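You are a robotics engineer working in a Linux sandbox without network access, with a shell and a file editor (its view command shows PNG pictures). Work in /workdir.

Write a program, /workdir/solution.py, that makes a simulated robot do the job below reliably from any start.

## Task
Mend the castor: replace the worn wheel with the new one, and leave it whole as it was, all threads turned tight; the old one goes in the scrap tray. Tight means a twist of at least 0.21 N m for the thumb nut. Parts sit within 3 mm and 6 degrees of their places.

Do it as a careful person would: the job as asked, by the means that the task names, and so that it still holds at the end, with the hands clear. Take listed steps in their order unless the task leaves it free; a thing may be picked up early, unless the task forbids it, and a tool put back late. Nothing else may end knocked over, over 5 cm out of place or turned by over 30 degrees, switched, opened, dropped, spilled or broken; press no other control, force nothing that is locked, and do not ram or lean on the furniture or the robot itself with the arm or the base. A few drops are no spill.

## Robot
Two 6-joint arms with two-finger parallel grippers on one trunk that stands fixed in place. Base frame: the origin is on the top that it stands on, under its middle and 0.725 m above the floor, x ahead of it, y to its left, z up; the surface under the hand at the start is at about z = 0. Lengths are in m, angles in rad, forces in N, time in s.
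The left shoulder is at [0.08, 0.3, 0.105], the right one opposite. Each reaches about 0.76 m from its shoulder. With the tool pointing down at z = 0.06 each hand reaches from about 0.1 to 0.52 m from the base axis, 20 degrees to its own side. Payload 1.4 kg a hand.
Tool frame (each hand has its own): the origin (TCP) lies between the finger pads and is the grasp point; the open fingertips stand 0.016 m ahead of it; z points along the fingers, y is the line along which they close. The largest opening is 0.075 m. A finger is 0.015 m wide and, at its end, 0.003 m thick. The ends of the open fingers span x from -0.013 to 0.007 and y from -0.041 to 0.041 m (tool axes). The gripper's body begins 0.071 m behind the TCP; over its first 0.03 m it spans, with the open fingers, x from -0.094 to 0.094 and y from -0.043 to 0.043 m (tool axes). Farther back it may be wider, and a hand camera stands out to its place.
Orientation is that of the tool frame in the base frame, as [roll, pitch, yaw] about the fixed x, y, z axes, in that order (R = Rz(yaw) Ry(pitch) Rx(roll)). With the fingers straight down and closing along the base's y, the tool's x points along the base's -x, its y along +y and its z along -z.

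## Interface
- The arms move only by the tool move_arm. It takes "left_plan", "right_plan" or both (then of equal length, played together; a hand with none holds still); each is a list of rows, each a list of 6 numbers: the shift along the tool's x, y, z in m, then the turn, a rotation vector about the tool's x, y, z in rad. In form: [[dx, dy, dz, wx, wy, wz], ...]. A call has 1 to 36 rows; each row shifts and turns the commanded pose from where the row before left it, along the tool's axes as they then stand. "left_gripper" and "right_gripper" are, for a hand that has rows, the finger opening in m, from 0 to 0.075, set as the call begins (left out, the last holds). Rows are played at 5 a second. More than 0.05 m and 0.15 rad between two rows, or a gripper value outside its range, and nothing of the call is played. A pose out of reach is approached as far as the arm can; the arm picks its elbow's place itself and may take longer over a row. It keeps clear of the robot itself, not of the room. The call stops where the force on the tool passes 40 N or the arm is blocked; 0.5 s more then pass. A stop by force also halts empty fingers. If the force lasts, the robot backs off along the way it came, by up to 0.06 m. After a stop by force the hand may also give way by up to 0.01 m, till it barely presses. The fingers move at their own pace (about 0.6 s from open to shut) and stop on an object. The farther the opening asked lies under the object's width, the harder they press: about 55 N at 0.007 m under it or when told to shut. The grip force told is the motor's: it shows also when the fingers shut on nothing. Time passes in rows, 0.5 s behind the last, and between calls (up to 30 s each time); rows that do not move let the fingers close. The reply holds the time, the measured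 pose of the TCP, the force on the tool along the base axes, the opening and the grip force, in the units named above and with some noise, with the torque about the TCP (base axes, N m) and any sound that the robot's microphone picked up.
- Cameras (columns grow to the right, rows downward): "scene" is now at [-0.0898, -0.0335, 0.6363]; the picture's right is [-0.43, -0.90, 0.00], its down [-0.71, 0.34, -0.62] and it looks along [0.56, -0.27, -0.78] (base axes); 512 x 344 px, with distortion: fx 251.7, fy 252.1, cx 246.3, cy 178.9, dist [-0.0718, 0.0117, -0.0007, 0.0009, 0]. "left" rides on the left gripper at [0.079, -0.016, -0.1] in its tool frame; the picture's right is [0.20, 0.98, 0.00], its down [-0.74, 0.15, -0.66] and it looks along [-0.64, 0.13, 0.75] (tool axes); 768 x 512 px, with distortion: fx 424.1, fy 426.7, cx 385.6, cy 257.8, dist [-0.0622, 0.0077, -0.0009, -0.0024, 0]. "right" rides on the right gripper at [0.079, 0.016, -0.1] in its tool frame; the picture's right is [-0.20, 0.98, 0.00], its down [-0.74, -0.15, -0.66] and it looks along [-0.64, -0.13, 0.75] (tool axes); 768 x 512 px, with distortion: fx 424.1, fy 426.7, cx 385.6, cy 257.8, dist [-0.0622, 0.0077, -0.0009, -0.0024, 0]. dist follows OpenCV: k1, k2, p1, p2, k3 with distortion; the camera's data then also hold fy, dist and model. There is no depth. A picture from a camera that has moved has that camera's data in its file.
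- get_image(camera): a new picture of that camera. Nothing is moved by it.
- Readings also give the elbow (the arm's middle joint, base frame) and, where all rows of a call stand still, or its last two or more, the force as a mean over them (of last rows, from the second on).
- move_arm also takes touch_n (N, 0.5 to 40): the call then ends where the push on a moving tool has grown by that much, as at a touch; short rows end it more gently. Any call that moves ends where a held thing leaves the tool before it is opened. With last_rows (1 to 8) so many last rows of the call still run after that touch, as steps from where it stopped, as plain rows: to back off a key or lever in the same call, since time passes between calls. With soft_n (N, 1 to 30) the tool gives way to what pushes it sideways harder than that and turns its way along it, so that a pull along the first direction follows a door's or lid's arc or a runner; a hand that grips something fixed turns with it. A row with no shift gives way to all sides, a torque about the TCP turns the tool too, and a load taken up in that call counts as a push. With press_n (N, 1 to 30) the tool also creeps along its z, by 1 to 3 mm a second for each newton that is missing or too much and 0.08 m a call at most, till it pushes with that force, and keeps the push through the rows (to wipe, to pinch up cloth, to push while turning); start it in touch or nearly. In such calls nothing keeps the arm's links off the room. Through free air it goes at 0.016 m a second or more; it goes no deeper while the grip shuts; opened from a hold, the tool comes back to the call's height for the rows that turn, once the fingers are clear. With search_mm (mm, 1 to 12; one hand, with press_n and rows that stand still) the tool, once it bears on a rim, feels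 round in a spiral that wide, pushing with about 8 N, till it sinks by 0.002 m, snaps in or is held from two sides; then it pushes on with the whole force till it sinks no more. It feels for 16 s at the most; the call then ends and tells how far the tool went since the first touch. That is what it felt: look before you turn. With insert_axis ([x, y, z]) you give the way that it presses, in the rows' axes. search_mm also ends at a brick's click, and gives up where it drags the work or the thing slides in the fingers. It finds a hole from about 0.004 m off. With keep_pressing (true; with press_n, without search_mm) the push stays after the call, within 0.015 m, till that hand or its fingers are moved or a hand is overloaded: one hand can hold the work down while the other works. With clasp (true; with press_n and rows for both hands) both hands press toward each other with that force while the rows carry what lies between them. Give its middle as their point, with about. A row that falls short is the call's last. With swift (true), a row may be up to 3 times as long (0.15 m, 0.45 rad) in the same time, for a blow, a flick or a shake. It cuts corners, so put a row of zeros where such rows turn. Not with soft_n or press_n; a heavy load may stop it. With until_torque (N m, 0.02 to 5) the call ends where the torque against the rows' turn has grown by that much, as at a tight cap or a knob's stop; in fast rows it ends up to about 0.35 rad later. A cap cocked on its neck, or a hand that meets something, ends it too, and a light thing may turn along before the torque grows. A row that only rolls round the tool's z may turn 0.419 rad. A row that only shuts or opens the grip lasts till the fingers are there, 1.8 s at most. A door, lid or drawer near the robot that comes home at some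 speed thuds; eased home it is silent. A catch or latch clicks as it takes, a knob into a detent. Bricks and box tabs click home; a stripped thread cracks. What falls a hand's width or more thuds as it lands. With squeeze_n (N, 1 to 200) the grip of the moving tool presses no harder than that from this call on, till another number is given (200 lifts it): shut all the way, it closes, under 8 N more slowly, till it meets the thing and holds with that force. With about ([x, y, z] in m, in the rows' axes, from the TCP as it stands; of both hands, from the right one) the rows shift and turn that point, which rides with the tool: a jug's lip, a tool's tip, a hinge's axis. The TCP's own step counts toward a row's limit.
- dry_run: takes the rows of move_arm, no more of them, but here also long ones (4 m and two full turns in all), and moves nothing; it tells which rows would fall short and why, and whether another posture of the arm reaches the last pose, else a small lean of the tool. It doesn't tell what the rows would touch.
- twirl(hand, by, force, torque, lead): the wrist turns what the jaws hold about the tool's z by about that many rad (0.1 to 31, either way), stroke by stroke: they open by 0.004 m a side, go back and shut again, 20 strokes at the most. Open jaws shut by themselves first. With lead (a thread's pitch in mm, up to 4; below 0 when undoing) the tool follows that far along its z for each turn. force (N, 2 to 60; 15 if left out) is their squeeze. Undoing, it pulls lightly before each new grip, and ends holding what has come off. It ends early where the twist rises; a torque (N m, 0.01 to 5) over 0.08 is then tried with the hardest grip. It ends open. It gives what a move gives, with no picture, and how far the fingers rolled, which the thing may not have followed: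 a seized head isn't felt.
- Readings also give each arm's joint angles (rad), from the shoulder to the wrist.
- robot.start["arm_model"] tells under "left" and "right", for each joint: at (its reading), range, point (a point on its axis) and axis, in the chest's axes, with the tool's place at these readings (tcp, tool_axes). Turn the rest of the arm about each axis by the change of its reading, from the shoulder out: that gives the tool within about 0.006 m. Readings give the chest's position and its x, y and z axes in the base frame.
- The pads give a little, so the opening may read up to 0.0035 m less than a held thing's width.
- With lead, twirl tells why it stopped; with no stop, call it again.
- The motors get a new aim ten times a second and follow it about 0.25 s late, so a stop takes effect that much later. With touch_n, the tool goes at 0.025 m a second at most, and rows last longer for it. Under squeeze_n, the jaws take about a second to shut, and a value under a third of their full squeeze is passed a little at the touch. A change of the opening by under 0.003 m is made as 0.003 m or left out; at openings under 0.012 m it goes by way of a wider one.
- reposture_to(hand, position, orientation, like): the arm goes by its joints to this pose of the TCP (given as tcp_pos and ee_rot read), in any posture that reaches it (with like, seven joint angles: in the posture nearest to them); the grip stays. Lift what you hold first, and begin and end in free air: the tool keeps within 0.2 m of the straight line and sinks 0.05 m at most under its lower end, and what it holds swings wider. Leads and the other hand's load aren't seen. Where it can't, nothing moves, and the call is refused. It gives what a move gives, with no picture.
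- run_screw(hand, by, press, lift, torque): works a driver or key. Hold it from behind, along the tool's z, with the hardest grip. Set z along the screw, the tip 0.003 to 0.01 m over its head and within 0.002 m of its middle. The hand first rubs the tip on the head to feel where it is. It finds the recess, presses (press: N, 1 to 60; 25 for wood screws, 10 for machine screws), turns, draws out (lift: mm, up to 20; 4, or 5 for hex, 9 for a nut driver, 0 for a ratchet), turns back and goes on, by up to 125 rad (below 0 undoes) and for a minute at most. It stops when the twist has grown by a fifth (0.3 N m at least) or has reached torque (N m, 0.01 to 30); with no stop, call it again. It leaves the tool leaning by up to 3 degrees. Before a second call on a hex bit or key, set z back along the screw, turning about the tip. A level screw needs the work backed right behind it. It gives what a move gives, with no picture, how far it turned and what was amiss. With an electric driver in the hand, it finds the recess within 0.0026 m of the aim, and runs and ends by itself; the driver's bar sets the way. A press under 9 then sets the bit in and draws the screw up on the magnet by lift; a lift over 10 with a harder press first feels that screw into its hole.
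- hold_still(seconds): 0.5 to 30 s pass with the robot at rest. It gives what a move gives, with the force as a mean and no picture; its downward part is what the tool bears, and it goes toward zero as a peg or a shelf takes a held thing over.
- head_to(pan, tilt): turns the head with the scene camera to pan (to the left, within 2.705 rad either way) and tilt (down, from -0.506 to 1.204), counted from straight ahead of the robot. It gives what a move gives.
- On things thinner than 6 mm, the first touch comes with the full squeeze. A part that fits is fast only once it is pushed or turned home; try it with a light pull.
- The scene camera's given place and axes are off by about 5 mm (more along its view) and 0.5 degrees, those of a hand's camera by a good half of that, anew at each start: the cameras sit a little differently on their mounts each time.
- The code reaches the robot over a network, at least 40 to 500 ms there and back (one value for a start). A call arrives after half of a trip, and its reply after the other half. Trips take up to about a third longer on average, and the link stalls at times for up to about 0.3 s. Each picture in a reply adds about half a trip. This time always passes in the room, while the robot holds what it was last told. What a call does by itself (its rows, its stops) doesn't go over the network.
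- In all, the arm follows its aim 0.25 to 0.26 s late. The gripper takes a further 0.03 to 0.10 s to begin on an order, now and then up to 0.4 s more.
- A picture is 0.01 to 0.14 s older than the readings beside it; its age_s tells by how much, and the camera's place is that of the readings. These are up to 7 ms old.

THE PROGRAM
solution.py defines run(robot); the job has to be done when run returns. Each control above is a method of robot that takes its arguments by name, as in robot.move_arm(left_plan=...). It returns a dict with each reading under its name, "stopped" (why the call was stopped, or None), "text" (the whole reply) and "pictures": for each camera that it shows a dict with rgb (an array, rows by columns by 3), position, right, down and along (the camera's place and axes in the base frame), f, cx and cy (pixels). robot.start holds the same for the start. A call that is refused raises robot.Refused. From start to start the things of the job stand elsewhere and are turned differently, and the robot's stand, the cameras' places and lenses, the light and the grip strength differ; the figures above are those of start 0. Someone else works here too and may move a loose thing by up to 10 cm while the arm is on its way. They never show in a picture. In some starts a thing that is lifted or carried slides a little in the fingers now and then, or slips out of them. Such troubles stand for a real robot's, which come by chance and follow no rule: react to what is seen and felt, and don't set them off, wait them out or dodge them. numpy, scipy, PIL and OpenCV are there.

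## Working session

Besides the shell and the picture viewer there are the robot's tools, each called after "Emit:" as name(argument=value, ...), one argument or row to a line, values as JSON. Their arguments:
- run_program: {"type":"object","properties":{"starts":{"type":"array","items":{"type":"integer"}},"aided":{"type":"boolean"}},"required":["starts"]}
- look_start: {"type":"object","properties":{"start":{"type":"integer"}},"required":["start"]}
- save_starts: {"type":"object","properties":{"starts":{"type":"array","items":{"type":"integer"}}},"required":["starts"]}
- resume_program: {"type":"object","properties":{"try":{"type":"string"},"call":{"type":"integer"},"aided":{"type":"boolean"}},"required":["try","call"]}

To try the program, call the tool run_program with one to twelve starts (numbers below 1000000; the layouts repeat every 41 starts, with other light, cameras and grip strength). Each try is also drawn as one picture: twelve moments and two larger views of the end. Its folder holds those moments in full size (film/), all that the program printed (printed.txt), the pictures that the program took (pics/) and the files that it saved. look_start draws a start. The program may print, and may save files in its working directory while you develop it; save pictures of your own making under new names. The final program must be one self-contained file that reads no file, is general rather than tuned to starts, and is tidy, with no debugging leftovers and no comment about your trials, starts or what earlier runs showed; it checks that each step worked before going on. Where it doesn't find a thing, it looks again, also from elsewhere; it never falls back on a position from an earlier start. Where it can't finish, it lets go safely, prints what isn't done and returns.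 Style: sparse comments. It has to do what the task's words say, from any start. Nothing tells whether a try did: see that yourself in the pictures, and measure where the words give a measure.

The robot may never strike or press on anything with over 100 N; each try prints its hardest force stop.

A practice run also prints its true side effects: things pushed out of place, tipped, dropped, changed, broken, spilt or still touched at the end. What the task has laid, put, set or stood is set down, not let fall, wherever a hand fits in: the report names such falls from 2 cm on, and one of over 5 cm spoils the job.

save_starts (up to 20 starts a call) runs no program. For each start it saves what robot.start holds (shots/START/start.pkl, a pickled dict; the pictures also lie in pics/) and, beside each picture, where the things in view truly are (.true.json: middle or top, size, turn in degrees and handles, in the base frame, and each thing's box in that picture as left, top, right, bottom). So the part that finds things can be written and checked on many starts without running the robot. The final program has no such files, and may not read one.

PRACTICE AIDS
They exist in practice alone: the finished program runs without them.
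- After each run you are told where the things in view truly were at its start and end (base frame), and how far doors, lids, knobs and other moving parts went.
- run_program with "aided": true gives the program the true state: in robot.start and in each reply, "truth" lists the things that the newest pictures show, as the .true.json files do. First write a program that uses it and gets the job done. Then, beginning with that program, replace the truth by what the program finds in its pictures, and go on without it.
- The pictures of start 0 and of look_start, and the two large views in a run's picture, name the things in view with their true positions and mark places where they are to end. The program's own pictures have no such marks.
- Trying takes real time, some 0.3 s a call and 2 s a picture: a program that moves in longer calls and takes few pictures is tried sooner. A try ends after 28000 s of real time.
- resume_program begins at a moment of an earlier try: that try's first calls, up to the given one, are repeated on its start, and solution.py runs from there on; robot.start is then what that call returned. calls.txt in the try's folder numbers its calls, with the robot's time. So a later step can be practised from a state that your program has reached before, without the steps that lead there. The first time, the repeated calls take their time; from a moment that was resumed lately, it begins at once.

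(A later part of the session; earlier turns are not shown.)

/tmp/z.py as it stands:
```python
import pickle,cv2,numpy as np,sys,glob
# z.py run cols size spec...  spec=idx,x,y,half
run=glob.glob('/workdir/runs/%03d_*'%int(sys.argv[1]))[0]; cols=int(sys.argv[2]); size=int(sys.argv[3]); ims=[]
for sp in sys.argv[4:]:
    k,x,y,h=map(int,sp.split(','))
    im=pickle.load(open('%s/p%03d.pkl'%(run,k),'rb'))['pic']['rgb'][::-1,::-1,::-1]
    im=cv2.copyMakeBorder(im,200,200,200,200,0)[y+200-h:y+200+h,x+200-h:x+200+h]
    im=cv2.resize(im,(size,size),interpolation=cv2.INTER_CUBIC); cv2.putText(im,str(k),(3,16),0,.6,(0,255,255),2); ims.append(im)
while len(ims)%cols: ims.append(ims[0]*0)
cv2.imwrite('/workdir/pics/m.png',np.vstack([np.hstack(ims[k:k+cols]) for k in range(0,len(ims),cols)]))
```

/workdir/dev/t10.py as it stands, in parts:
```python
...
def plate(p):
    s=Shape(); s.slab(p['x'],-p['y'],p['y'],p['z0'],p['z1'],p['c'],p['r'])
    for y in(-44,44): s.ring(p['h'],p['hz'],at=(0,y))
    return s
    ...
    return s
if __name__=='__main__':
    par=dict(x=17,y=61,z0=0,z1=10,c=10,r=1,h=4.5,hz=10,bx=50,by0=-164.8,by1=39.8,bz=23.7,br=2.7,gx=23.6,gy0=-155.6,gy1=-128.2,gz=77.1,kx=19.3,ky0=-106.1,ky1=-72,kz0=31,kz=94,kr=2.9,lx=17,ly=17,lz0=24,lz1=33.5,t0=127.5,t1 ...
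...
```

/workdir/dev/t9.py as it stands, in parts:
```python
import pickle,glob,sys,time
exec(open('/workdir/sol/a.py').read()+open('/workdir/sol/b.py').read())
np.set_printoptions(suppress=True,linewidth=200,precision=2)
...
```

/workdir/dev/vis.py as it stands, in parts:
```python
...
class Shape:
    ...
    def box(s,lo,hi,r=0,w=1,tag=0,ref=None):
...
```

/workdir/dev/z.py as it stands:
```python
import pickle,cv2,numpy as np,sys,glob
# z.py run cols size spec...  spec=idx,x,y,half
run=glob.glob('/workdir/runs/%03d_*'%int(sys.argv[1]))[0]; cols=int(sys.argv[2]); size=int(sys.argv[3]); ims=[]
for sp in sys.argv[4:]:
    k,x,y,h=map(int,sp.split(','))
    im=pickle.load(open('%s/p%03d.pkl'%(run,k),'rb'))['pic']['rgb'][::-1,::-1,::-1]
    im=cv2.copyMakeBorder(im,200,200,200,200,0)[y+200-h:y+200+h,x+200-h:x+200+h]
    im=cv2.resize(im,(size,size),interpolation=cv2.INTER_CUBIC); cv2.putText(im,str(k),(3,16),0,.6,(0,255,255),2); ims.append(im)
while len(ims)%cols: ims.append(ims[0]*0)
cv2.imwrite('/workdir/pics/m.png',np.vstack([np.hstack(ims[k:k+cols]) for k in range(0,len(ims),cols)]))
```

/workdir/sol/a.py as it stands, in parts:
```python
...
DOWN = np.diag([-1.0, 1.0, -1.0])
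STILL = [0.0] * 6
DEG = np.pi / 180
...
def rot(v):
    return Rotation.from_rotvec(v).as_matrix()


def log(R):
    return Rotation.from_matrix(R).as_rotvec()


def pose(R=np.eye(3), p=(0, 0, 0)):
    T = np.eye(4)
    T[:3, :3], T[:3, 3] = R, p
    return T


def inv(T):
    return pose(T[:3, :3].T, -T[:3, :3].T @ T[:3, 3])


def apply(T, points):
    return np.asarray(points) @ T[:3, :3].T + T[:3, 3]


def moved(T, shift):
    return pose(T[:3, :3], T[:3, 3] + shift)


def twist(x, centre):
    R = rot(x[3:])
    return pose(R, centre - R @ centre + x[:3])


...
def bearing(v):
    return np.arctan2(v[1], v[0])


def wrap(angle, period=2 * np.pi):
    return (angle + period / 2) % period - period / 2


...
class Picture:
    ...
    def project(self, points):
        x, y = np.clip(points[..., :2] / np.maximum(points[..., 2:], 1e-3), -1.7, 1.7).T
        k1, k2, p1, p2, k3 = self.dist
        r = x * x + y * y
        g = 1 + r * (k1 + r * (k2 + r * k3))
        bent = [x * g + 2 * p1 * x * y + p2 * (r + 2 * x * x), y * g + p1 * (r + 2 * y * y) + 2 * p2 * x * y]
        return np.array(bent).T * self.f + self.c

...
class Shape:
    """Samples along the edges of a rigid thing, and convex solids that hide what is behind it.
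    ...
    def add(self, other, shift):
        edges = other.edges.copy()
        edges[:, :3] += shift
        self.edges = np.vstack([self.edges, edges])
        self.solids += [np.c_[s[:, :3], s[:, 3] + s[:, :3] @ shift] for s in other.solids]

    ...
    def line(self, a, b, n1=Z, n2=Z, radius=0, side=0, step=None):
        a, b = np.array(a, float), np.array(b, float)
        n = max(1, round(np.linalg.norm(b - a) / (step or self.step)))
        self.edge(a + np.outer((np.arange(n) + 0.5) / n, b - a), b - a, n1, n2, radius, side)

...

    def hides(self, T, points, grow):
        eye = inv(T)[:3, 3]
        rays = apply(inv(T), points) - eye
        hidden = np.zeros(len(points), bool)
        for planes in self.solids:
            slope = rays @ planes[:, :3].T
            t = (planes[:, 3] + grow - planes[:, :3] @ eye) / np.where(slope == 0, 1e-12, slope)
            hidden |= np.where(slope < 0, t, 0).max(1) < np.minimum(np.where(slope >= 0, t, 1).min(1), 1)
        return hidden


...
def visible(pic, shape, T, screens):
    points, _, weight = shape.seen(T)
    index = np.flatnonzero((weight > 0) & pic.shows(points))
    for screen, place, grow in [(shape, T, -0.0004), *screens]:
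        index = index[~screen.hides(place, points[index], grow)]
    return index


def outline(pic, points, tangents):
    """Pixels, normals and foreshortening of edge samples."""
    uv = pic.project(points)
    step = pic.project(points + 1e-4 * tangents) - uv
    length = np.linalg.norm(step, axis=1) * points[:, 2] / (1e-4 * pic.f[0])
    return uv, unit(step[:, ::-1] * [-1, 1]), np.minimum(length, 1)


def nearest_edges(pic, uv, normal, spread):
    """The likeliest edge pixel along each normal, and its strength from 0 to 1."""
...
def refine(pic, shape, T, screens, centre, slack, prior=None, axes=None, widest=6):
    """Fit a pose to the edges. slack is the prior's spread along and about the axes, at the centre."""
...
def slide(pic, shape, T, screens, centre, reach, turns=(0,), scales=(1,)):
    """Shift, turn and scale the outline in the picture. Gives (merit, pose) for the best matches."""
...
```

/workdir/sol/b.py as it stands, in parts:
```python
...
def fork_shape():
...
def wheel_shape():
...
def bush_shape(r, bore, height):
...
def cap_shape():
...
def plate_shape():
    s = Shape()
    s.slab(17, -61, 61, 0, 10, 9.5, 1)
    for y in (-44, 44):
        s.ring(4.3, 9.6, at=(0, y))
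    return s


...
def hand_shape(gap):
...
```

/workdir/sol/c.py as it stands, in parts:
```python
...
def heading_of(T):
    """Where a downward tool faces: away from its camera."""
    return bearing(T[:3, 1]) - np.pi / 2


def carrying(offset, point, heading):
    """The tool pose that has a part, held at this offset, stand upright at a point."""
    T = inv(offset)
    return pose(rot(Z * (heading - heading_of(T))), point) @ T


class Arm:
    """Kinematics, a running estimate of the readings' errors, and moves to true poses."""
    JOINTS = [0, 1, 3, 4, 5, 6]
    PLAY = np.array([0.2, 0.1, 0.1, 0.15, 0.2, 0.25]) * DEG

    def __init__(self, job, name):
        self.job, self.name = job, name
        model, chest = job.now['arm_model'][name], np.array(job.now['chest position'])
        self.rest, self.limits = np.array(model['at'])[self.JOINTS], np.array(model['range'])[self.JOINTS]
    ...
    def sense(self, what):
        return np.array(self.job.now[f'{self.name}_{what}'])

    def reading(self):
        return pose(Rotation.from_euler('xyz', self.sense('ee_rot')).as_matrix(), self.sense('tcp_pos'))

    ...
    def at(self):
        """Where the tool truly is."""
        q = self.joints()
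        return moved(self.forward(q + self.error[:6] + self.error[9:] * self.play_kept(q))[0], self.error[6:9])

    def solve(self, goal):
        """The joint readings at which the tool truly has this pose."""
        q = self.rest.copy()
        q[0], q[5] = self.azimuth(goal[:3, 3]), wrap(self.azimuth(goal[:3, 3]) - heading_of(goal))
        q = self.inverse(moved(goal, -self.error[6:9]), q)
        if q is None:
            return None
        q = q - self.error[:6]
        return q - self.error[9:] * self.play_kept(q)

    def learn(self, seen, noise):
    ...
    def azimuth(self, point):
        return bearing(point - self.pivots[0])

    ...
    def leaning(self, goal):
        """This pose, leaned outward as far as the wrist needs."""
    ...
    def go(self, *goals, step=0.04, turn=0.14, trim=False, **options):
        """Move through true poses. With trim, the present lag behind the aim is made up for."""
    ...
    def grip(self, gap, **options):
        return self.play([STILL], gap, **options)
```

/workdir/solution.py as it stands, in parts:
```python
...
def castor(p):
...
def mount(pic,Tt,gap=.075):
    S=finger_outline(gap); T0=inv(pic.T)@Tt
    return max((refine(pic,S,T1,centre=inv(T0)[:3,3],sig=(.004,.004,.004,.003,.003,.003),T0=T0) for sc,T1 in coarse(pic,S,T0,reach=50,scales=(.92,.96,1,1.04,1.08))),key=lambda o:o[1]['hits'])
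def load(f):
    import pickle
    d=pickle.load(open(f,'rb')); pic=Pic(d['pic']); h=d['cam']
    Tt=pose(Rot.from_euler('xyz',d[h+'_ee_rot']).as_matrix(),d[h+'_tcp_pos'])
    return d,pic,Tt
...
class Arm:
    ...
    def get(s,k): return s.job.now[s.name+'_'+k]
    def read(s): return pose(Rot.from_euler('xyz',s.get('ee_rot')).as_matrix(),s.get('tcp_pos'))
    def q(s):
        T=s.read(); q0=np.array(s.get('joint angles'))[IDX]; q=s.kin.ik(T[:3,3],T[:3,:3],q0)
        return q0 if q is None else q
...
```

```bash
cd /workdir; python3 - <<'E'
s=open('sol/c.py').read()
s=s.replace("""        q[0], q[5] = self.azimuth(goal[:3, 3]), wrap(self.azimuth(goal[:3, 3]) - heading_of(goal))
""","""        azimuth = self.azimuth(goal[:3, 3])
        q[0], q[5] = azimuth * self.axes[0, 2], wrap(heading_of(goal) - azimuth) * self.axes[5, 2]
""")
old=s[s.index("def carrying"):s.index("class Arm")]
s=s.replace(old,'''def standing(point, heading):
    """The pose of an upright part whose y axis has this heading."""
    return pose(rot(Z * (heading - np.pi / 2)), point)


''')
open('sol/c.py','w').write(s)
s=open('sol/a.py').read()
s=s.replace('''    def hides(self''','''    def holds(self, T, points, margin):
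        local = apply(inv(T), points)
        return any((local @ planes[:, :3].T < planes[:, 3] + margin).all(1).any() for planes in self.solids)

    def hides(self''')
open('sol/a.py','w').write(s)
E
cat >> sol/b.py <<'E'
def hand_points(gap):
    """Points over the hand's outside, for keeping it clear of things."""
    z = np.arange(15.5, -70, -8)
    far, thick = (np.interp(-z, [-15.5, 13, 49], v) for v in ([-7, -27.5, -54], [3, 7, 22]))
    fingers = [(x, side * (gap * 500 + y), h) for h, f, t in zip(z, far, thick) for side in (-1, 1)
               for x in np.linspace(f, 7, 4) for y in (0, t)]
    body = [(x, y, -71) for x in np.linspace(-94, 100, 17) for y in np.linspace(-48, 48, 9)]
    return np.array(fingers + body) / 1e3


class Part:
    """tips: how high over the underside the fingertips grip. free: the height at which it is off its stud."""

    def __init__(self, name, shape, width, height, seat, free, tips, squeeze):
        self.name, self.shape, self.squeeze = name, shape, squeeze
        self.width, self.height, self.free, self.tips = np.array([width, height, free, tips]) / 1e3
        self.seat = np.array(seat) / 1e3
        self.middle = Z * self.height / 2
        self.pose, self.seated, self.offset = None, True, None

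    def hold(self, lean):
        """The part's pose in the tool's frame, for a grip that leans outward about the closing line."""
        R = rot(Z * np.pi / 2) @ rot(-Y * lean) @ DOWN
        pads = Z * (self.tips + 0.005 + 0.0064 * abs(np.sin(lean)))
        return inv(pose(R, pads - R @ [-0.0005, 0, 0.0105]))


E
cat > sol/d.py <<'E'
# ---------------------------------------------------------------- the job

class View:
    """A picture with the transform from the base frame to its camera, and what blocks the sight."""

    def __init__(self, pic, T, screens):
        self.pic, self.T, self.screens = pic, T, screens


class Job:
    def __init__(self, robot):
        self.robot, self.now = robot, robot.start
        self.left, self.right = Arm(self, 'left'), Arm(self, 'right')
        self.fork, self.castor = fork_shape(), None
        nut, wheel = bush_shape(14.72, 4.2, 13.7), wheel_shape()
        self.cap = Part('cap', cap_shape(), 18, 15, (0, 0, 119), 127.5, 1.5, 25)
        self.axle_nut = Part('axle nut', nut, 29.5, 14, (0, 0, 104), 127.5, 2, 28)
        self.rear_nut = Part('rear nut', nut, 29.5, 14, (0, -88, 104), 118.6, 2, 28)
        self.plate = Part('side plate', plate_shape(), 34, 10, (0, -44, 94), 127.5, 1.5, 30)
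        self.spacer = Part('spacer', bush_shape(11, 6.3, 12), 22, 12, (0, 0, 81), 127.5, 2, 20)
        self.worn = Part('worn wheel', wheel, 36, 44, (0, 0, 37), 127.5, 32, 45)
        self.new = Part('new wheel', wheel, 36, 44, (0, 0, 37), 127.5, 32, 45)
        self.new.seated = False
        self.parts = [self.cap, self.axle_nut, self.rear_nut, self.plate, self.spacer, self.worn, self.new]

    def assembly(self, without=None):
        shape = Shape()
        shape.add(self.fork, np.zeros(3))
        for part in self.parts:
            if part.seated and part is not without:
                shape.add(part.shape, part.seat)
        return shape

    def picture(self, camera):
        return Picture(self.robot.get_image(camera=camera)['pictures'][camera])

    def look(self, arm, without=None):
        """Take a hand picture; measure the held part, and the hand's place by the castor."""
        pic = self.picture(arm.name)
        screens = [(hand_shape(arm.sense('finger_gap')), arm.mount, 0.0015)]
        if arm.load:
            self.measure_load(arm, pic, screens)
            screens.append((arm.load.shape, arm.mount @ arm.load.offset, 0.002))
        self.measure_hand(arm, pic, screens, self.assembly(without))
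        return View(pic, arm.mount @ inv(arm.at()), screens)

    def measure_load(self, arm, pic, screens):
        part, axes = arm.load, arm.mount[:3, :3]
        T = arm.mount @ part.offset
        slack = [0.002, 0.0004, 0.002, 0.02, 0.06, 0.02]
        fit = refine(pic, part.shape, T, screens, part.middle, slack, axes=axes, widest=2.5)
        for _, start in slide(pic, part.shape, T, screens, part.middle, 30, scales=(0.94, 1, 1.06)):
            other = refine(pic, part.shape, start, screens, part.middle, np.multiply(slack, 3), T, axes)
            if other.hits > 1.12 * fit.hits + 2:
                fit = other
        part.offset, part.fit = inv(arm.mount) @ fit.pose, fit

    def measure_hand(self, arm, pic, screens, shape):
        T, centre, fits = arm.mount @ inv(arm.at()) @ self.castor, (0, -0.04, 0.08), []
        if arm.seen_at is not None:
            fits.append(refine(pic, shape, T, screens, centre, [0.004] * 3 + [0.015] * 3))
        if not fits or fits[0].score < 0.55:
            starts = slide(pic, shape, T, screens, centre, 60, np.arange(-6, 7, 2) * DEG, (0.95, 1, 1.05))
            fits += [refine(pic, shape, S, screens, centre, [0.01] * 3 + [0.1] * 3) for _, S in starts]
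        fit = arm.fit = max(fits, key=lambda f: f.hits)
        if fit.score > 0.5 and fit.hits > 40:
            camera = self.castor @ inv(fit.pose)
            seen = camera @ arm.mount
            G = np.kron(np.eye(2), camera[:3, :3])
            G[:3, 3:] = np.cross(np.eye(3), seen[:3, 3] - apply(self.castor, centre)) @ camera[:3, :3]
            arm.learn(seen, 4 * G @ fit.cov @ G.T + np.diag([5e-5] * 3 + [5e-4] * 3) ** 2)


def run(robot):
    pass
E
cat > dev/hook.py <<'E'


# ======== DEV ========
import pickle,sys,time
np.set_printoptions(suppress=True,linewidth=200)
def mm(v): return np.round(np.asarray(v)*1e3,1)+0.
def dg(v): return np.round(np.degrees(v),1)+0.
class D: n=0; truth=None; last=None; dump=True; calls=0
def extra(now): return [l for l in now['text'].split('\n') if not l.startswith(('stopped','left_','right_','clock','chest','head pan','truth')) and 'joints allow' not in l]
def rel(j,p): return mm(np.asarray(p)-j.castor[:3,3])
def _picture(self,camera):
    r=self.robot.get_image(camera=camera); D.truth=r.get('truth'); D.last=r['pictures'][camera]; return Picture(D.last)
Job.picture=_picture
_look=Job.look
def look(self,arm,without=None):
    T0=arm.at(); v=_look(self,arm,without); T=arm.at(); f=arm.fit
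    s='L%d %s t%.0f sc %.2f/%d inn %s %s tcp %s'%(D.n,arm.name[0],self.now['clock'],f.score,f.hits,mm((T-T0)[:3,3]),dg(np.linalg.norm(log(T[:3,:3]@T0[:3,:3].T))),rel(self,T[:3,3]))
    if arm.load: p=arm.load; P=T@p.offset; s+=' | %s %.2f/%d off %s at %s tilt %s'%(p.name,p.fit.score,p.fit.hits,mm(p.offset[:3,3]),rel(self,P[:3,3]),dg(P[:2,2]))
    print(s)
    if D.dump: pickle.dump(dict(pic=D.last,cam=arm.name,truth=D.truth,M=arm.mount,T=v.T,castor=self.castor,gap=float(arm.sense('finger_gap')),load=arm.load and (arm.load.name,arm.load.offset),parts={p.name:(p.seated,p.pose) for p in self.parts}),open('p%03d.pkl'%D.n,'wb'))
    D.n+=1; return v
Job.look=look
_play=Arm.play
def play(self,rows,gap=None,**o):
    r=_play(self,rows,gap,**o); e=extra(self.job.now)
    if r or e: print('   !',str(r)[:150],e)
    return r
Arm.play=play
def state(a,tag=''):
    j=a.job; T=a.at()
    print(tag,'t%.1f'%j.now['clock'],'tcp',rel(j,T[:3,3]),'part',rel(j,(T@a.load.offset)[:3,3]) if a.load else '','F',a.sense('wrist_force'),'Tq',a.sense('ft_torque'),'gap',a.sense('finger_gap'),'lag',mm((a.aim-a.reading())[:3,3]))
def show(j,*keys):
    for t in D.truth or []:
        if 'centre' in t and any(k in t['name'] for k in keys): print('     truth',t['name'],rel(j,t['centre']),t['yaw'],t['tilt'])
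def save(j,name):
    idx=lambda v:('@part',j.parts.index(v)) if isinstance(v,Part) else ('@arm',v.name) if isinstance(v,Arm) else v
    plain=lambda o:{k:idx(v) for k,v in o.__dict__.items() if not isinstance(v,(Shape,Fit,Job,View)) and k not in('robot','now','parts','arms')}
    pickle.dump(dict(job=plain(j),left=plain(j.left),right=plain(j.right),parts=[plain(p) for p in j.parts],n=D.n),open(name+'.state','wb')); print('SAVED',name,j.now['clock'])
def fresh(robot):
    st=robot.start; robot.start=dict(st,arm_model=pickle.load(open('/workdir/shots/0/start.pkl','rb'))['arm_model']); j=Job(robot); return j
def restore(robot,f):
    j=fresh(robot); d=pickle.load(open(f,'rb')); D.n=d['n']
    back=lambda v:(j.parts[v[1]] if v[0]=='@part' else getattr(j,v[1])) if isinstance(v,tuple) and len(v)==2 and isinstance(v[0],str) and v[0][0]=='@' else v
    keep=('width','height','free','tips','squeeze','seat','middle')
    for o,dd in [(j,d['job']),(j.left,d['left']),(j.right,d['right'])]+list(zip(j.parts,d['parts'])): o.__dict__.update({k:back(v) for k,v in dd.items() if k not in keep})
    return j
E
cat > dev/mk.sh <<'E'
#!/bin/bash
cd /workdir; cat sol/a.py sol/b.py sol/c.py sol/d.py "$@" > solution.py; python3 -c "import ast;ast.parse(open('solution.py').read())"
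E
cat > dev/x0.py <<'E'
def old(robot,f):
    j=fresh(robot); d=pickle.load(open(f,'rb')); j.castor=d['C']
    for h in('left','right'):
        a=getattr(j,h); o=d['arms'][h]; a.error,a.cov,a.seen_at,a.mount=o['x'],o['P'],o['q_seen'],o['M']
    for p in j.parts: p.seated=False
    return j
def locate(j,v,part,p,heading=0):
    T=v.T@standing(p,heading); sl=[.01,.01,.004,.03,.03,.1]
    F=max((refine(v.pic,part.shape,S,v.screens,part.middle,sl,T) for _,S in slide(v.pic,part.shape,T,v.screens,part.middle,30,scales=(.96,1,1.04))),key=lambda f:f.hits)
    P=inv(v.T)@F.pose; print('   found',part.name,'%.2f/%d'%(F.score,F.hits),rel(j,P[:3,3]),dg(P[:2,2]),dg(bearing(P[:3,1]))); return P
def fetch(j,a,part,p,lean,heading=None,high=.17):
    h=a.azimuth(p) if heading is None else heading; H=part.hold(lean*DEG); gap=part.width+.016
    G=standing(p,h)@inv(H); T=a.at(); a.go(a.leaning(moved(T,Z*max(0,high-T[2,3]))),a.leaning(moved(G,Z*(high-G[2,3]))),moved(G,Z*.035),gap=gap)
    for dz in(.015,0,None):
        P=locate(j,j.look(a),part,p,h); p=P[:3,3]
        if heading is not None: h=bearing(P[:3,1])
        G=standing(p,h)@inv(H)
        if dz is not None: a.go(moved(G,Z*dz),step=.006,trim=True)
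    a.play([STILL]*2,0,squeeze_n=part.squeeze); part.offset=inv(a.at())@standing(p,h); a.load=part; state(a,'shut'); j.look(a)
    a.go(moved(G,Z*.02),step=.006); j.look(a); show(j,part.name.split()[-1])
def over(j,a,part,z,heading=None,d=(0,0,0)):
    p=apply(j.castor,part.seat)*[1,1,0]+Z*z
    return standing(p+d,a.azimuth(p) if heading is None else heading)@inv(part.offset)
def bring(j,a,part,heading=None):
    T=a.at(); G=over(j,a,part,part.free+.012,heading); a.go(a.leaning(moved(T,Z*(G[2,3]-T[2,3]))),G); j.look(a)
    for dz in(.006,.003): a.go(over(j,a,part,part.free+dz,heading),step=.003,trim=True); j.look(a); show(j,part.name.split()[-1])
def sink(j,a,part,z0,z1,step,heading=None,d=(0,0,0),lim=.004):
    for z in np.arange(z0,z1-1e-6,-step):
        G=over(j,a,part,z,heading,d); a.go(G,step=.004); state(a,'sink %.1f'%(z*1e3))
        if (a.at()-G)[2,3]>lim: return False
    return True
E
cat > dev/e6.py <<'E'
def run(robot):
    j=old(robot,'/workdir/runs/011_start0/bare.state'); a=j.right; D.n=400; P=lambda *v:apply(j.castor,np.array(v)/1e3)
    fetch(j,a,j.new,P(8,157,9),12,high=.09); bring(j,a,j.new); save(j,'wheel')
    ok=sink(j,a,j.new,.128,.098,.006) and sink(j,a,j.new,.096,.086,.002) and sink(j,a,j.new,.08,.044,.012) and sink(j,a,j.new,.04,.034,.002)
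    j.look(a); show(j,'new')
    if not ok: return
    a.grip(.05); a.load=None; j.new.seated=True; a.go(moved(a.at(),Z*.07)); j.look(a); show(j,'new'); save(j,'wheelon')
    fetch(j,a,j.spacer,P(-125,60,0),0,high=.155); bring(j,a,j.spacer); save(j,'spacer')
    ok=sink(j,a,j.spacer,.128,.098,.006) and sink(j,a,j.spacer,.096,.078,.002)
    j.look(a); show(j,'spacer')
    if not ok: return
    a.grip(.036); a.load=None; j.spacer.seated=True; a.go(moved(a.at(),Z*.05)); j.look(a); show(j,'spacer'); save(j,'spaceron')
    fetch(j,a,j.plate,P(-136,-44,0),0,np.pi/2,high=.155); bring(j,a,j.plate,np.pi/2); save(j,'plate')
    ok=sink(j,a,j.plate,.129,.113,.002,np.pi/2) and sink(j,a,j.plate,.11,.092,.003,np.pi/2)
    j.look(a); show(j,'plate')
    if not ok: return
    a.grip(.048); a.load=None; j.plate.seated=True; a.go(moved(a.at(),Z*.04)); j.look(a); show(j,'plate'); save(j,'plateon')
E
dev/mk.sh dev/hook.py dev/x0.py dev/e6.py
```

```text
(no output)
```

Emit:
resume_program(
  try="011_start0",
  call=317,
  aided=true,
)

```text
start 0: the program ran to its end; ended at 525 s after 20 calls; force stops 0; side effects: castor wheel is still touched; picture: runs/012_start0/film.png
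truly, at the start (base frame, m): new wheel middle [0.308, 0.042, 0.031], turned 170.0 degrees; side plate middle [0.3, -0.159, 0.099], turned -90.0 degrees; thumb nut middle [0.3, -0.203, 0.111], turned -90.0 degrees; thumb nut middle [0.3, -0.115, 0.111], turned -90.0 degrees; yellow axle cap middle [0.3, -0.115, 0.126], turned -90.0 degrees; worn wheel middle [0.3, -0.115, 0.059], turned -90.0 degrees; castor fork in its holder middle [0.3, -0.178, 0.068], turned -90.0 degrees; scrap tray middle [0.31, -0.45, 0.023], turned -90.0 degrees; repair board middle [0.32, -0.115, 0.005], turned -90.0 degrees; castor leaflet middle [0.572, -0.118, 0.133], turned -93.0 degrees; yut throwing stick middle [0.43, 0.582, 0.046], turned -90.0 degrees; yut throwing stick middle [0.43, 0.614, 0.046], turned -90.0 degrees; game tray middle [0.43, 0.63, 0.05], turned -180.0 degrees; new year envelope middle [0.65, 0.65, 0.036], its own corners [[0.597, 0.564, 0.035], [0.687, 0.556, 0.035], [0.703, 0.736, 0.035], [0.613, 0.744, 0.035]], 100% lying open
truly, at the end (base frame, m): new wheel middle [0.297, -0.118, 0.149], turned 153.0 degrees; white spacer middle [0.175, -0.055, 0.006], turned -63.0 degrees; side plate middle [0.164, -0.159, 0.005], turned -90.0 degrees; thumb nut middle [0.389, -0.183, 0.016], turned 178.0 degrees; thumb nut middle [0.395, -0.223, 0.016], turned 2.0 degrees; yellow axle cap middle [0.24, -0.325, 0.017], turned -133.0 degrees; worn wheel middle [0.31, -0.451, 0.035], turned -158.0 degrees; scrap tray top [0.31, -0.45, 0.013], turned -90.0 degrees; castor fork in its holder middle [0.3, -0.178, 0.068], turned -90.0 degrees; repair board middle [0.32, -0.115, 0.005], turned -90.0 degrees; castor leaflet middle [0.572, -0.118, 0.133], turned -93.0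 degrees; yut throwing stick middle [0.43, 0.582, 0.046], turned -90.0 degrees; yut throwing stick middle [0.43, 0.614, 0.046], turned -90.0 degrees; game tray middle [0.43, 0.63, 0.05], turned -180.0 degrees; yut throwing stick middle [0.43, 0.646, 0.046], turned -90.0 degrees; scrap tray middle [0.31, -0.45, 0.023], turned -90.0 degrees
truly, parts that move: ginger sweet carton back flap turns from 0 (shut) to 108 (open) degrees: 106 at the start, 106 to 106 on the way, 106 at the end; ginger sweet carton left flap turns from 0 (shut) to 108 (open) degrees: 100 at the start, 100 to 100 on the way, 100 at the end
L400 r t507 sc 0.97/44 inn [-0.4 -1.  -1.5] 0.4 tcp [  6.2 153.7  90.3]
   found new wheel 0.83/340 [  6.7 156.3  10.4] [0.  0.2] 54.0
L401 r t509 sc 0.97/40 inn [-0.1 -0.6 -0.7] 0.2 tcp [  5.  154.   73.8]
   found new wheel 0.83/341 [  6.7 156.8  10.1] [0.  0.1] 52.2
L402 r t510 sc 0.97/33 inn [0. 0. 0.] 0.0 tcp [  5.7 154.4  62.1]
   found new wheel 0.83/336 [  7.8 156.5   9.6] [0.  0.1] 54.1
shut t512.6 tcp [  6.1 154.4  59.5] part [  7.8 156.5   9.6] F [1.8 3.4 1.2] Tq [-0.04 -0.03 -0.02] gap 0.0336 lag [-1.1 -0.1 -0.7]
L403 r t513 sc 0.97/32 inn [0. 0. 0.] 0.0 tcp [  6.1 154.4  59.5] | new wheel 0.82/304 off [ 7.2 -0.3 48.9] at [  8.  156.8  10.2] tilt [-0.1  0.2]
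L404 r t515 sc 0.97/35 inn [0. 0. 0.] 0.0 tcp [  7.1 154.9  78.1] | new wheel 0.82/306 off [ 7.2 -0.3 48.8] at [  9.  157.2  28.8] tilt [0.  0.2]
     truth new wheel [  8. 158.  50.] 170.0 0
     truth worn wheel [  10. -336.   35.] -158.0 0
L405 r t518 sc 0.75/64 inn [ 0.1  1.6 -2.6] 0.5 tcp [ -5.4  -0.7 186.2] | new wheel 0.82/304 off [ 7.2 -0.3 48.8] at [ -3.1   0.5 136.9] tilt [0.3 0.8]
L406 r t519 sc 0.76/62 inn [ 0.1  0.5 -0.5] 0.2 tcp [ -1.6  -2.  181.4] | new wheel 0.82/304 off [ 7.2 -0.3 48.8] at [  0.9  -0.2 132.1] tilt [0.  0.1]
     truth new wheel [  0.  -1. 156.] 153.0 0
     truth worn wheel [  10. -336.   35.] -158.0 0
L407 r t521 sc 0.76/63 inn [ 0.5 -0.1 -0.2] 0.1 tcp [ -2.1  -2.4 180.1] | new wheel 0.81/303 off [ 7.2 -0.3 48.8] at [  0.5  -0.8 130.8] tilt [-0.1  0.2]
     truth new wheel [ -1.  -2. 155.] 153.0 0
     truth worn wheel [  10. -336.   35.] -158.0 0
SAVED wheel 520.8
sink 128.0 t522.5 tcp [ -4.   -2.8 177.4] part [ -1.5  -1.2 128.1] F [-0.3 -0.9 -2.8] Tq [0.01 0.01 0.03] gap 0.0336 lag [ 1.6  0.9 -0.1]
sink 122.0 t523.5 tcp [ -3.9  -3.7 174.2] part [ -1.3  -2.1 124.9] F [1.8 2.2 8.4] Tq [-0.02  0.03  0.01] gap 0.0336 lag [ 1.6  1.8 -2.8]
sink 116.0 t524.5 tcp [ -4.9  -4.  173.2] part [ -1.6  -1.8 124. ] F [-1.  -1.1 19.1] Tq [ 0.06 -0.1   0.05] gap 0.0336 lag [ 2.6  2.1 -7.5]
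L408 r t524 sc 0.71/64 inn [ 0.1 -1.1  0.9] 0.2 tcp [ -4.8  -5.1 174.1] | new wheel 0.81/303 off [ 7.2 -0.3 48.8] at [ -1.4  -2.8 124.9] tilt [-1.  -0.4]
     truth new wheel [ -3.  -3. 149.] 153.0 1
```

```bash
cd /workdir; cat > dev/w.py <<'E'
# w.py run cols scale [box x0,y0,x1,y1|-] draw(0/1) idx...
import pickle,glob,sys
exec(''.join(open('/workdir/sol/%s.py'%k).read() for k in 'abcd'))
class R: start=pickle.load(open('/workdir/shots/0/start.pkl','rb'))
J=Job(R); BY={p.name:p for p in J.parts}
def draw(pic,items,screens=(),sc=1,box=None):
    im=cv2.resize(pic.rgb[:,:,::-1],None,fx=sc,fy=sc,interpolation=cv2.INTER_CUBIC if sc>=1 else cv2.INTER_AREA)
    for k,(sh,T) in enumerate(items):
        i=visible(pic,sh,T,[o for o in screens if o[0] is not sh]); P=sh.seen(T)[0][i]
        for u in (pic.project(P)+.5)*sc-.5: cv2.circle(im,tuple(np.round(u*8).astype(int)),6,[(0,255,255),(255,0,255),(255,255,0),(0,255,0)][min(k,3)],-1,cv2.LINE_AA,3)
    if pic.size[0]>600: im=im[::-1,::-1]
    else: im=cv2.copyMakeBorder(im,0,int(512*sc)-im.shape[0]+1,0,int(768*sc)-im.shape[1]+1,0)[:round(512*sc),:round(768*sc)]
    if box: im=im[int(box[1]*sc):int(box[3]*sc),int(box[0]*sc):int(box[2]*sc)]
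    return im.copy()
def rundir(r):
    r=str(r); return sorted(glob.glob('/workdir/runs/%03d_*'%int(r)))[0]
def dump(run,k):
    d=pickle.load(open('%s/p%03d.pkl'%(rundir(run),int(k)),'rb')); pic=Picture(d['pic']); scr=[]
    for n,(s,T) in d['parts'].items(): BY[n].seated=s; BY[n].pose=T
    if d.get('M') is not None: scr=[(hand_shape(d['gap']),d['M'],.0015)]
    if d['load']: scr.append((BY[d['load'][0]].shape,d['M']@d['load'][1],.002))
    J.castor=d['castor']; return d,pic,scr
if __name__=='__main__':
    run,cols,sc=sys.argv[1],int(sys.argv[2]),float(sys.argv[3]); box=None if sys.argv[4]=='-' else list(map(int,sys.argv[4].split(','))); ims=[]
    for k in sys.argv[6:]:
        d,pic,scr=dump(*(k.split(':') if ':' in k else (run,k))); items=[]
        if int(sys.argv[5]):
            items=[(J.assembly(),d['T']@d['castor'])]+[s[:2] for s in scr[1:]]+[(p.shape,d['T']@p.pose) for p in J.parts if not p.seated and p.pose is not None and not(d['load'] and d['load'][0]==p.name)]
        im=draw(pic,items,scr,sc,box); cv2.putText(im,k,(3,16),0,.6,(0,255,255),2); ims.append(im)
    while len(ims)%cols: ims.append(ims[0]*0)
    cv2.imwrite('/workdir/pics/m.png',np.vstack([np.hstack(ims[k:k+cols]) for k in range(0,len(ims),cols)]))
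E
python3 dev/w.py 12 2 1 - 1 402 407
```

```text
(no output)
```

View /workdir/pics/m.png

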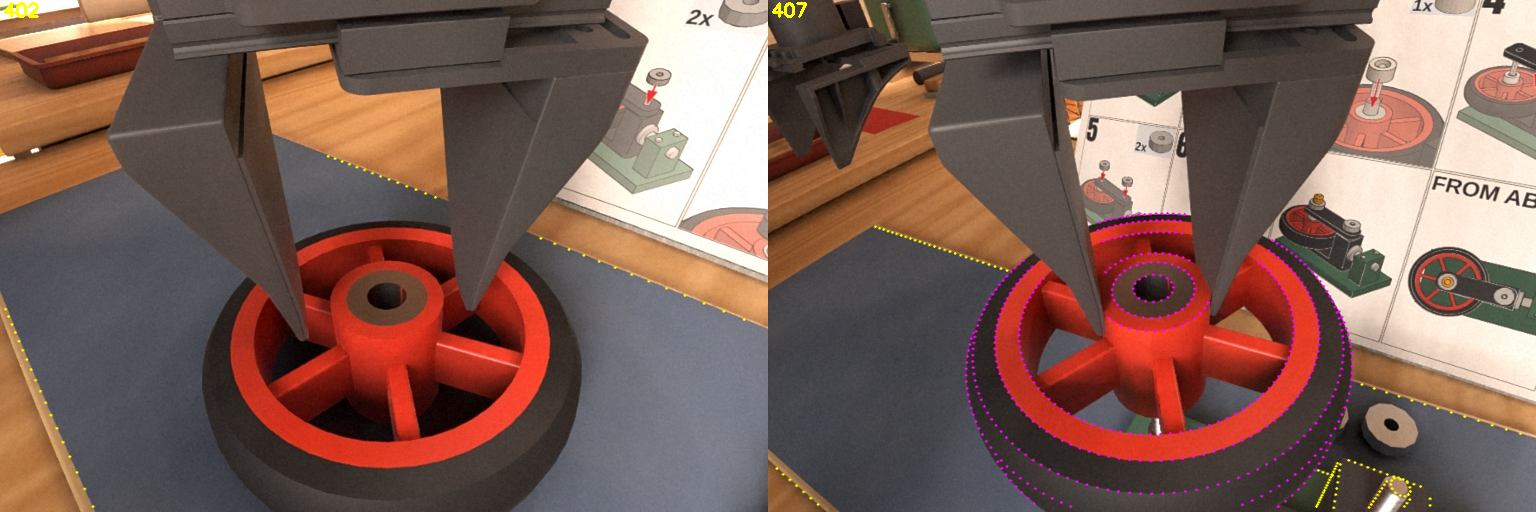

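```bash
cd /workdir; cat > dev/t11.py <<'E'
exec(open('/workdir/dev/w.py').read().split("if __name__")[0])
np.set_printoptions(suppress=True,linewidth=200,precision=3)
NM=dict(wheel='worn wheel',spacer='spacer',plate='side plate',nut0='axle nut',nut1='rear nut',cap='cap')
def load(f):
    d=pickle.load(open(f,'rb'))
    for p in J.parts: p.seated=False
    for k in d['parts']: BY[NM[k]].seated=True
    return [Picture(d['pic']),d['T'],[(hand_shape(d[d['cam']+'_finger_gap']),d['M'],.002)],J.assembly()]
def setp(pic,x): pic.f=pic.f+x[[0,1]]; pic.c=pic.c+x[2:4]; pic.dist=pic.dist+np.r_[x[4],0,0,0,0]
def calib(V):
    tot=np.zeros(5); hs=np.array([.1,.1,.1,.1,1e-4]); W0=np.diag(1/np.array([10,10,10,10,.05])**2)
    for sg in(2,1.5,1.2,1,1,1):
        data=[]
        for pic,T,scr,S in V:
            i=visible(pic,S,T,scr); P,t,w=(a[i] for a in S.seen(T)); uv,n,L=outline(pic,P,t); goal,st=nearest_edges(pic,uv,n,sg); off=((goal-uv)*n).sum(1); c=P.mean(0)
            g=np.stack([((pic.project(P+1e-6*e)-uv)*n).sum(1) for e in np.eye(3)],1)/1e-6; Jx=np.hstack([g,np.cross(P-c,g)]); Jp=[]
            for e in np.diag(hs): setp(pic,e); Jp.append(((pic.project(P)-uv)*n).sum(1)/e.sum()); setp(pic,-e)
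            data.append((Jx,np.array(Jp).T,off,w*L*st,c))
        xp=np.zeros(5); xs=[np.zeros(6) for v in V]
        for it in range(5):
            H=W0.copy(); b=-W0@tot; keep=[]
            for (Jx,Jp,off,w,c),x in zip(data,xs):
                r=off-Jx@x-Jp@xp; ww=w/(1+(r/(0.6*sg))**2)**2/sg**2
                A=Jx.T@(Jx*ww[:,None])+np.eye(6); B=Jx.T@(Jp*ww[:,None]); g=Jx.T@(ww*off); Ai=np.linalg.inv(A)
                H+=Jp.T@(Jp*ww[:,None])-B.T@Ai@B; b+=Jp.T@(ww*off)-B.T@Ai@g; keep.append((Ai,B,g))
            xp=np.linalg.solve(H,b); xs=[Ai@(g-B@xp) for Ai,B,g in keep]
        tot+=xp
        for v,x,dd in zip(V,xs,data): v[1]=twist(x,dd[4])@v[1]; setp(v[0],xp)
    print('d(fx,fy,cx,cy,k1)',tot,'sd',np.sqrt(np.diag(np.linalg.inv(H))))
calib([load('runs/011_start0/p%d.pkl'%k) for k in(300,302,309,310,311,312,313,322,323,324,325,326,328)])
calib([load('runs/011_start0/p%d.pkl'%k) for k in(336,337,338,339,340,341,342,343,344,346,349)])
calib([load(f) for f in sorted(glob.glob('runs/006_start0/p*.pkl'))[::2]])
for s in(0,1,2,3,44):
    try:
        d=pickle.load(open('shots/%d/start.pkl'%s,'rb'))['pictures']; print(s,[(k,v['f'],v['fy'],v['cx'],v['cy'],v['dist']) for k,v in d.items()])
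    except Exception as e: print(e)
E
python3 dev/t11.py
```

```text
d(fx,fy,cx,cy,k1) [ 0.102  0.133 -0.358 -0.457  0.   ] sd [0.369 0.41  0.366 0.622 0.001]
d(fx,fy,cx,cy,k1) [-0.238 -0.1   -0.009  0.145  0.001] sd [0.777 0.761 0.559 0.861 0.001]
d(fx,fy,cx,cy,k1) [ 0.909  0.216  0.4   -0.084  0.   ] sd [0.507 0.557 0.383 0.656 0.   ]
0 [('scene', 251.7, 252.1, 246.3, 178.9, array([-0.072,  0.012, -0.001,  0.001,  0.   ])), ('right', 424.1, 426.7, 385.6, 257.8, array([-0.062,  0.008, -0.001, -0.002,  0.   ])), ('left', 424.1, 426.7, 385.6, 257.8, array([-0.062,  0.008, -0.001, -0.002,  0.   ]))]
1 [('scene', 258.0, 258.3, 246.3, 178.9, array([-0.072,  0.012, -0.001,  0.001,  0.   ])), ('right', 424.1, 426.7, 385.6, 257.8, array([-0.062,  0.008, -0.001, -0.002,  0.   ])), ('left', 424.1, 426.7, 385.6, 257.8, array([-0.062,  0.008, -0.001, -0.002,  0.   ]))]
2 [('scene', 275.8, 276.2, 246.3, 178.9, array([-0.072,  0.012, -0.001,  0.001,  0.   ])), ('right', 424.1, 426.7, 385.6, 257.8, array([-0.062,  0.008, -0.001, -0.002,  0.   ])), ('left', 424.1, 426.7, 385.6, 257.8, array([-0.062,  0.008, -0.001, -0.002,  0.   ]))]
3 [('scene', 234.3, 234.6, 246.3, 178.9, array([-0.072,  0.012, -0.001,  0.001,  0.   ])), ('right', 424.1, 426.7, 385.6, 257.8, array([-0.062,  0.008, -0.001, -0.002,  0.   ])), ('left', 424.1, 426.7, 385.6, 257.8, array([-0.062,  0.008, -0.001, -0.002,  0.   ]))]
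[Errno 2] No such file or directory: 'shots/44/start.pkl'
```

```bash
cd /workdir; cat >> dev/x0.py <<'E'
def sink(j,a,part,z0,z1,step,heading=None,d=(0,0,0),lim=.004):
    for z in np.arange(z0,z1-1e-6,-step):
        G=over(j,a,part,z,heading,d); lag=a.aim[:3,3]-a.reading()[:3,3]; a.go(moved(G,lag*[1,1,0]),step=.004); state(a,'sink %.1f'%(z*1e3))
        if (a.at()-G)[2,3]>lim: return False
    return True
E
cat > dev/cn.sh <<'E'
#!/bin/bash
# list call numbers of saved states
d=$(ls -d /workdir/runs/$(printf %03d $1)_* | head -1)
grep SAVED $d/printed.txt | while read a n t; do python3 - $d $n $t <<'P'
import sys
d,n,t=sys.argv[1:]; L=[l.split() for l in open(d+'/calls.txt') if l[0].isdigit() or l.strip()[0].isdigit()]
k=[i for i,l in enumerate(L) if l[3]!='get_image' and float(l[1])<=float(t)+.051][-1]; print(d.split('/')[-1],n,t,'call',L[k][0])
P
done
E
chmod +x dev/cn.sh; dev/cn.sh 12
sed -i "s/^    j=old.*/    j=restore(robot,'\/workdir\/runs\/012_start0\/wheel.state'); a=j.right; P=lambda *v:apply(j.castor,np.array(v)\/1e3)/; /fetch(j,a,j.new/d; s/sink(j,a,j.new,.128,.098,.006)/sink(j,a,j.new,.130,.122,.002) and sink(j,a,j.new,.116,.098,.006)/; s/sink(j,a,j.spacer,.128,.098,.006)/sink(j,a,j.spacer,.130,.122,.002) and sink(j,a,j.spacer,.116,.098,.006)/" dev/e6.py; dev/mk.sh dev/hook.py dev/x0.py dev/e6.py
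```

```text
012_start0 wheel 520.8 call 332
```

Emit:
resume_program(
  try="012_start0",
  call=332,
  aided=true,
)

```text
start 0: the program crashed; ended at 543 s after 24 calls; force stops 0; side effects: castor wheel is still touched; picture: runs/013_start0/film.png
truly, at the start (base frame, m): new wheel middle [0.308, 0.042, 0.031], turned 170.0 degrees; side plate middle [0.3, -0.159, 0.099], turned -90.0 degrees; thumb nut middle [0.3, -0.203, 0.111], turned -90.0 degrees; thumb nut middle [0.3, -0.115, 0.111], turned -90.0 degrees; yellow axle cap middle [0.3, -0.115, 0.126], turned -90.0 degrees; worn wheel middle [0.3, -0.115, 0.059], turned -90.0 degrees; castor fork in its holder middle [0.3, -0.178, 0.068], turned -90.0 degrees; scrap tray middle [0.31, -0.45, 0.023], turned -90.0 degrees; repair board middle [0.32, -0.115, 0.005], turned -90.0 degrees; castor leaflet middle [0.572, -0.118, 0.133], turned -93.0 degrees; yut throwing stick middle [0.43, 0.582, 0.046], turned -90.0 degrees; yut throwing stick middle [0.43, 0.614, 0.046], turned -90.0 degrees; game tray middle [0.43, 0.63, 0.05], turned -180.0 degrees; new year envelope middle [0.65, 0.65, 0.036], its own corners [[0.597, 0.564, 0.035], [0.687, 0.556, 0.035], [0.703, 0.736, 0.035], [0.613, 0.744, 0.035]], 100% lying open
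truly, at the end (base frame, m): new wheel middle [0.3, -0.115, 0.059], turned 153.0 degrees; white spacer middle [0.175, -0.055, 0.006], turned -63.0 degrees; side plate middle [0.164, -0.159, 0.005], turned -90.0 degrees; thumb nut middle [0.389, -0.183, 0.016], turned 178.0 degrees; thumb nut middle [0.395, -0.223, 0.016], turned 2.0 degrees; yellow axle cap middle [0.24, -0.325, 0.017], turned -133.0 degrees; worn wheel middle [0.31, -0.451, 0.035], turned -158.0 degrees; scrap tray top [0.31, -0.45, 0.013], turned -90.0 degrees; repair board middle [0.32, -0.115, 0.005], turned -90.0 degrees; castor fork in its holder middle [0.3, -0.178, 0.068], turned -90.0 degrees; castor leaflet middle [0.572, -0.118, 0.133], turned -93.0 degrees; yut throwing stick middle [0.43, 0.582, 0.046], turned -90.0 degrees; yut throwing stick middle [0.43, 0.614, 0.046], turned -90.0 degrees; scrap tray middle [0.31, -0.45, 0.023], turned -90.0 degrees; game tray middle [0.43, 0.63, 0.05], turned -180.0 degrees; new year envelope middle [0.65, 0.65, 0.036], its own corners [[0.597, 0.564, 0.035], [0.687, 0.556, 0.035], [0.703, 0.736, 0.035], [0.613, 0.744, 0.035]], 100% lying open
-0.04  0.01 -0.03] gap 0.0336 lag [ 1.2  2.1 -0.3]
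sink 92.0 t531.5 tcp [ -2.4  -1.  142.4] part [ 0.2  0.6 93.1] F [0.3 0.3 0.1] Tq [-0.06  0.03  0.  ] gap 0.0336 lag [ 1.2  1.1 -0.9]
sink 90.0 t532.3 tcp [ -1.6  -2.4 140.2] part [ 0.8 -0.7 90.9] F [2.  1.5 0. ] Tq [-0.05  0.05 -0.01] gap 0.0336 lag [ 0.5  1.6 -0.7]
sink 88.0 t533.1 tcp [ -2.4  -1.2 138.1] part [ 0.2  0.6 88.8] F [3.8 2.4 0. ] Tq [-0.06 -0.01  0.  ] gap 0.0336 lag [ 0.5  0.8 -0.7]
sink 86.0 t533.9 tcp [ -2.1  -1.6 134.9] part [ 0.5  0.1 85.6] F [ 2.4  1.9 -0.2] Tq [-0.02  0.05 -0.01] gap 0.0336 lag [0.1 0.4 0.4]
sink 80.0 t534.9 tcp [ -2.3  -1.7 129.2] part [ 0.4  0.2 80. ] F [ 1.4  1.  -0.9] Tq [-0.02  0.08  0.  ] gap 0.0334 lag [-0.1  0.1  0.2]
sink 68.0 t536.3 tcp [ -2.5  -1.4 117.4] part [ 0.1  0.4 68.2] F [1.  0.1 1.1] Tq [-0.04  0.03  0.  ] gap 0.0334 lag [ 0.  -0.4 -0.1]
sink 56.0 t537.7 tcp [ -2.8  -1.5 105. ] part [-0.1  0.5 55.7] F [ 2.1  1.8 -0.4] Tq [-0.02  0.05 -0.02] gap 0.0334 lag [ 0.3 -1.   0.4]
sink 44.0 t539.2 tcp [-2.6 -1.7 94.6] part [-0.1  0.2 45.3] F [ 0.3  0.2 -0.1] Tq [-0.05  0.07 -0.03] gap 0.0334 lag [ 0.6 -1.2 -1.2]
sink 40.0 t540.2 tcp [-2.4 -2.3 90.9] part [ 0.1 -0.5 41.6] F [-0.5  0.6  0.1] Tq [-0.06  0.06  0.  ] gap 0.0334 lag [ 0.5 -0.8 -1.5]
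sink 38.0 t541.0 tcp [-2.1 -2.3 88.8] part [ 0.3 -0.4 39.5] F [0.8 2.8 0. ] Tq [-0.06  0.03 -0.04] gap 0.0334 lag [ 0.2 -0.4 -1.3]
sink 36.0 t541.8 tcp [-2.8 -1.6 85.5] part [-0.3  0.4 36.2] F [2.3 1.9 0.3] Tq [-0.04  0.05 -0.02] gap 0.0334 lag [ 0.6 -0.6 -0.1]
sink 34.0 t542.6 tcp [-2.7 -2.  84.7] part [-0.2  0.  35.4] F [ 0.4  1.7 -0.1] Tq [-0.05  0.07  0.  ] gap 0.0334 lag [ 0.9 -0.6 -1.3]
L408 r t543 sc 0.69/75 inn [-0.1 -0.4  1.9] 0.4 tcp [-2.8 -2.3 86.6] | new wheel 0.78/291 off [ 7.2 -0.3 48.9] at [-0.4 -0.1 37.3] tilt [ 0.1 -0.4]
     truth new wheel [ 0.  0. 59.] 153.0 1
Traceback (most recent call last):
  File "solution.py", line 762, in run
    j.look(a); show(j,'new')
               ~~~~^^^^^^^^^
  File "solution.py", line 710, in show
    if 'centre' in t and any(k in t['name'] for k in keys): print('     truth',t['name'],rel(j,t['centre']),t['yaw'],t['tilt'])
                                                                                                            ~^^^^^^^
KeyError: 'yaw'
```

```bash
cd /workdir; sed -i "s/t\['yaw'\],t\['tilt'\])/t.get('yaw'),t.get('tilt'))/" dev/hook.py; head -12 runs/013_start0/printed.txt; python3 dev/z.py 11 3 500 345,90,200,60 345,200,110,60 322,420,400,60 311,60,150,60 309,500,300,60 336,720,300,60
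```

```text
sink 130.0 t521.6 tcp [ -1.2  -1.2 179.2] part [  1.4   0.4 129.9] F [-3.  -3.7 -4.9] Tq [-0.01 -0.02  0.06] gap 0.0336 lag [1.  0.4 0. ]
sink 128.0 t522.5 tcp [ -2.3  -3.  176.9] part [  0.1  -1.4 127.7] F [3.2 2.3 0.6] Tq [-0.01  0.04 -0.03] gap 0.0336 lag [1.  1.5 0.2]
sink 126.0 t523.3 tcp [ -2.7  -2.  174.5] part [ -0.2  -0.4 125.2] F [-0.2  0.5 -0.5] Tq [-0.1   0.04  0.01] gap 0.0336 lag [1.3 1.5 0.7]
sink 124.0 t524.1 tcp [ -2.6  -1.7 173.9] part [ -0.1  -0.1 124.6] F [ 1.   0.8 -0.5] Tq [-0.06  0.04 -0.01] gap 0.0336 lag [ 1.4  1.2 -0.7]
sink 122.0 t524.9 tcp [ -2.   -1.2 171.2] part [  0.4   0.4 121.9] F [0.7 1.2 0.3] Tq [-0.05  0.05  0.03] gap 0.0336 lag [ 1.1  0.4 -0.1]
sink 116.0 t526.0 tcp [ -2.2  -1.8 164.8] part [  0.3  -0.3 115.6] F [2.3 1.4 0.3] Tq [-0.03  0.05 -0.04] gap 0.0336 lag [0.9 0.3 0.5]
sink 110.0 t527.0 tcp [ -2.1  -1.5 159.7] part [  0.3   0.  110.4] F [ 2.5  1.4 -1.2] Tq [0.   0.02 0.01] gap 0.0336 lag [ 0.6 -0.1 -0.4]
sink 104.0 t528.0 tcp [ -3.   -2.3 153.9] part [ -0.6  -0.7 104.6] F [ 2.   2.5 -0.1] Tq [-0.04  0.02 -0.01] gap 0.0336 lag [ 1.2  0.2 -0.5]
sink 98.0 t529.0 tcp [ -2.7  -3.3 147.8] part [-0.2 -1.8 98.5] F [ 3.7  3.5 -0.2] Tq [-0.05  0.08 -0.05] gap 0.0336 lag [ 1.5  1.5 -0.4]
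sink 96.0 t529.8 tcp [ -2.2  -2.3 146.2] part [ 0.3 -0.7 97. ] F [ 0.5  1.1 -0.8] Tq [-0.05  0.   -0.03] gap 0.0336 lag [ 1.2  1.9 -0.8]
sink 94.0 t530.6 tcp [ -2.5  -2.2 143.8] part [ 0.  -0.6 94.5] F [ 0.7  0.8 -0.7] Tq [-0.04  0.01 -0.03] gap 0.0336 lag [ 1.2  2.1 -0.3]
sink 92.0 t531.5 tcp [ -2.4  -1.  142.4] part [ 0.2  0.6 93.1] F [0.3 0.3 0.1] Tq [-0.06  0.03  0.  ] gap 0.0336 lag [ 1.2  1.1 -0.9]
```

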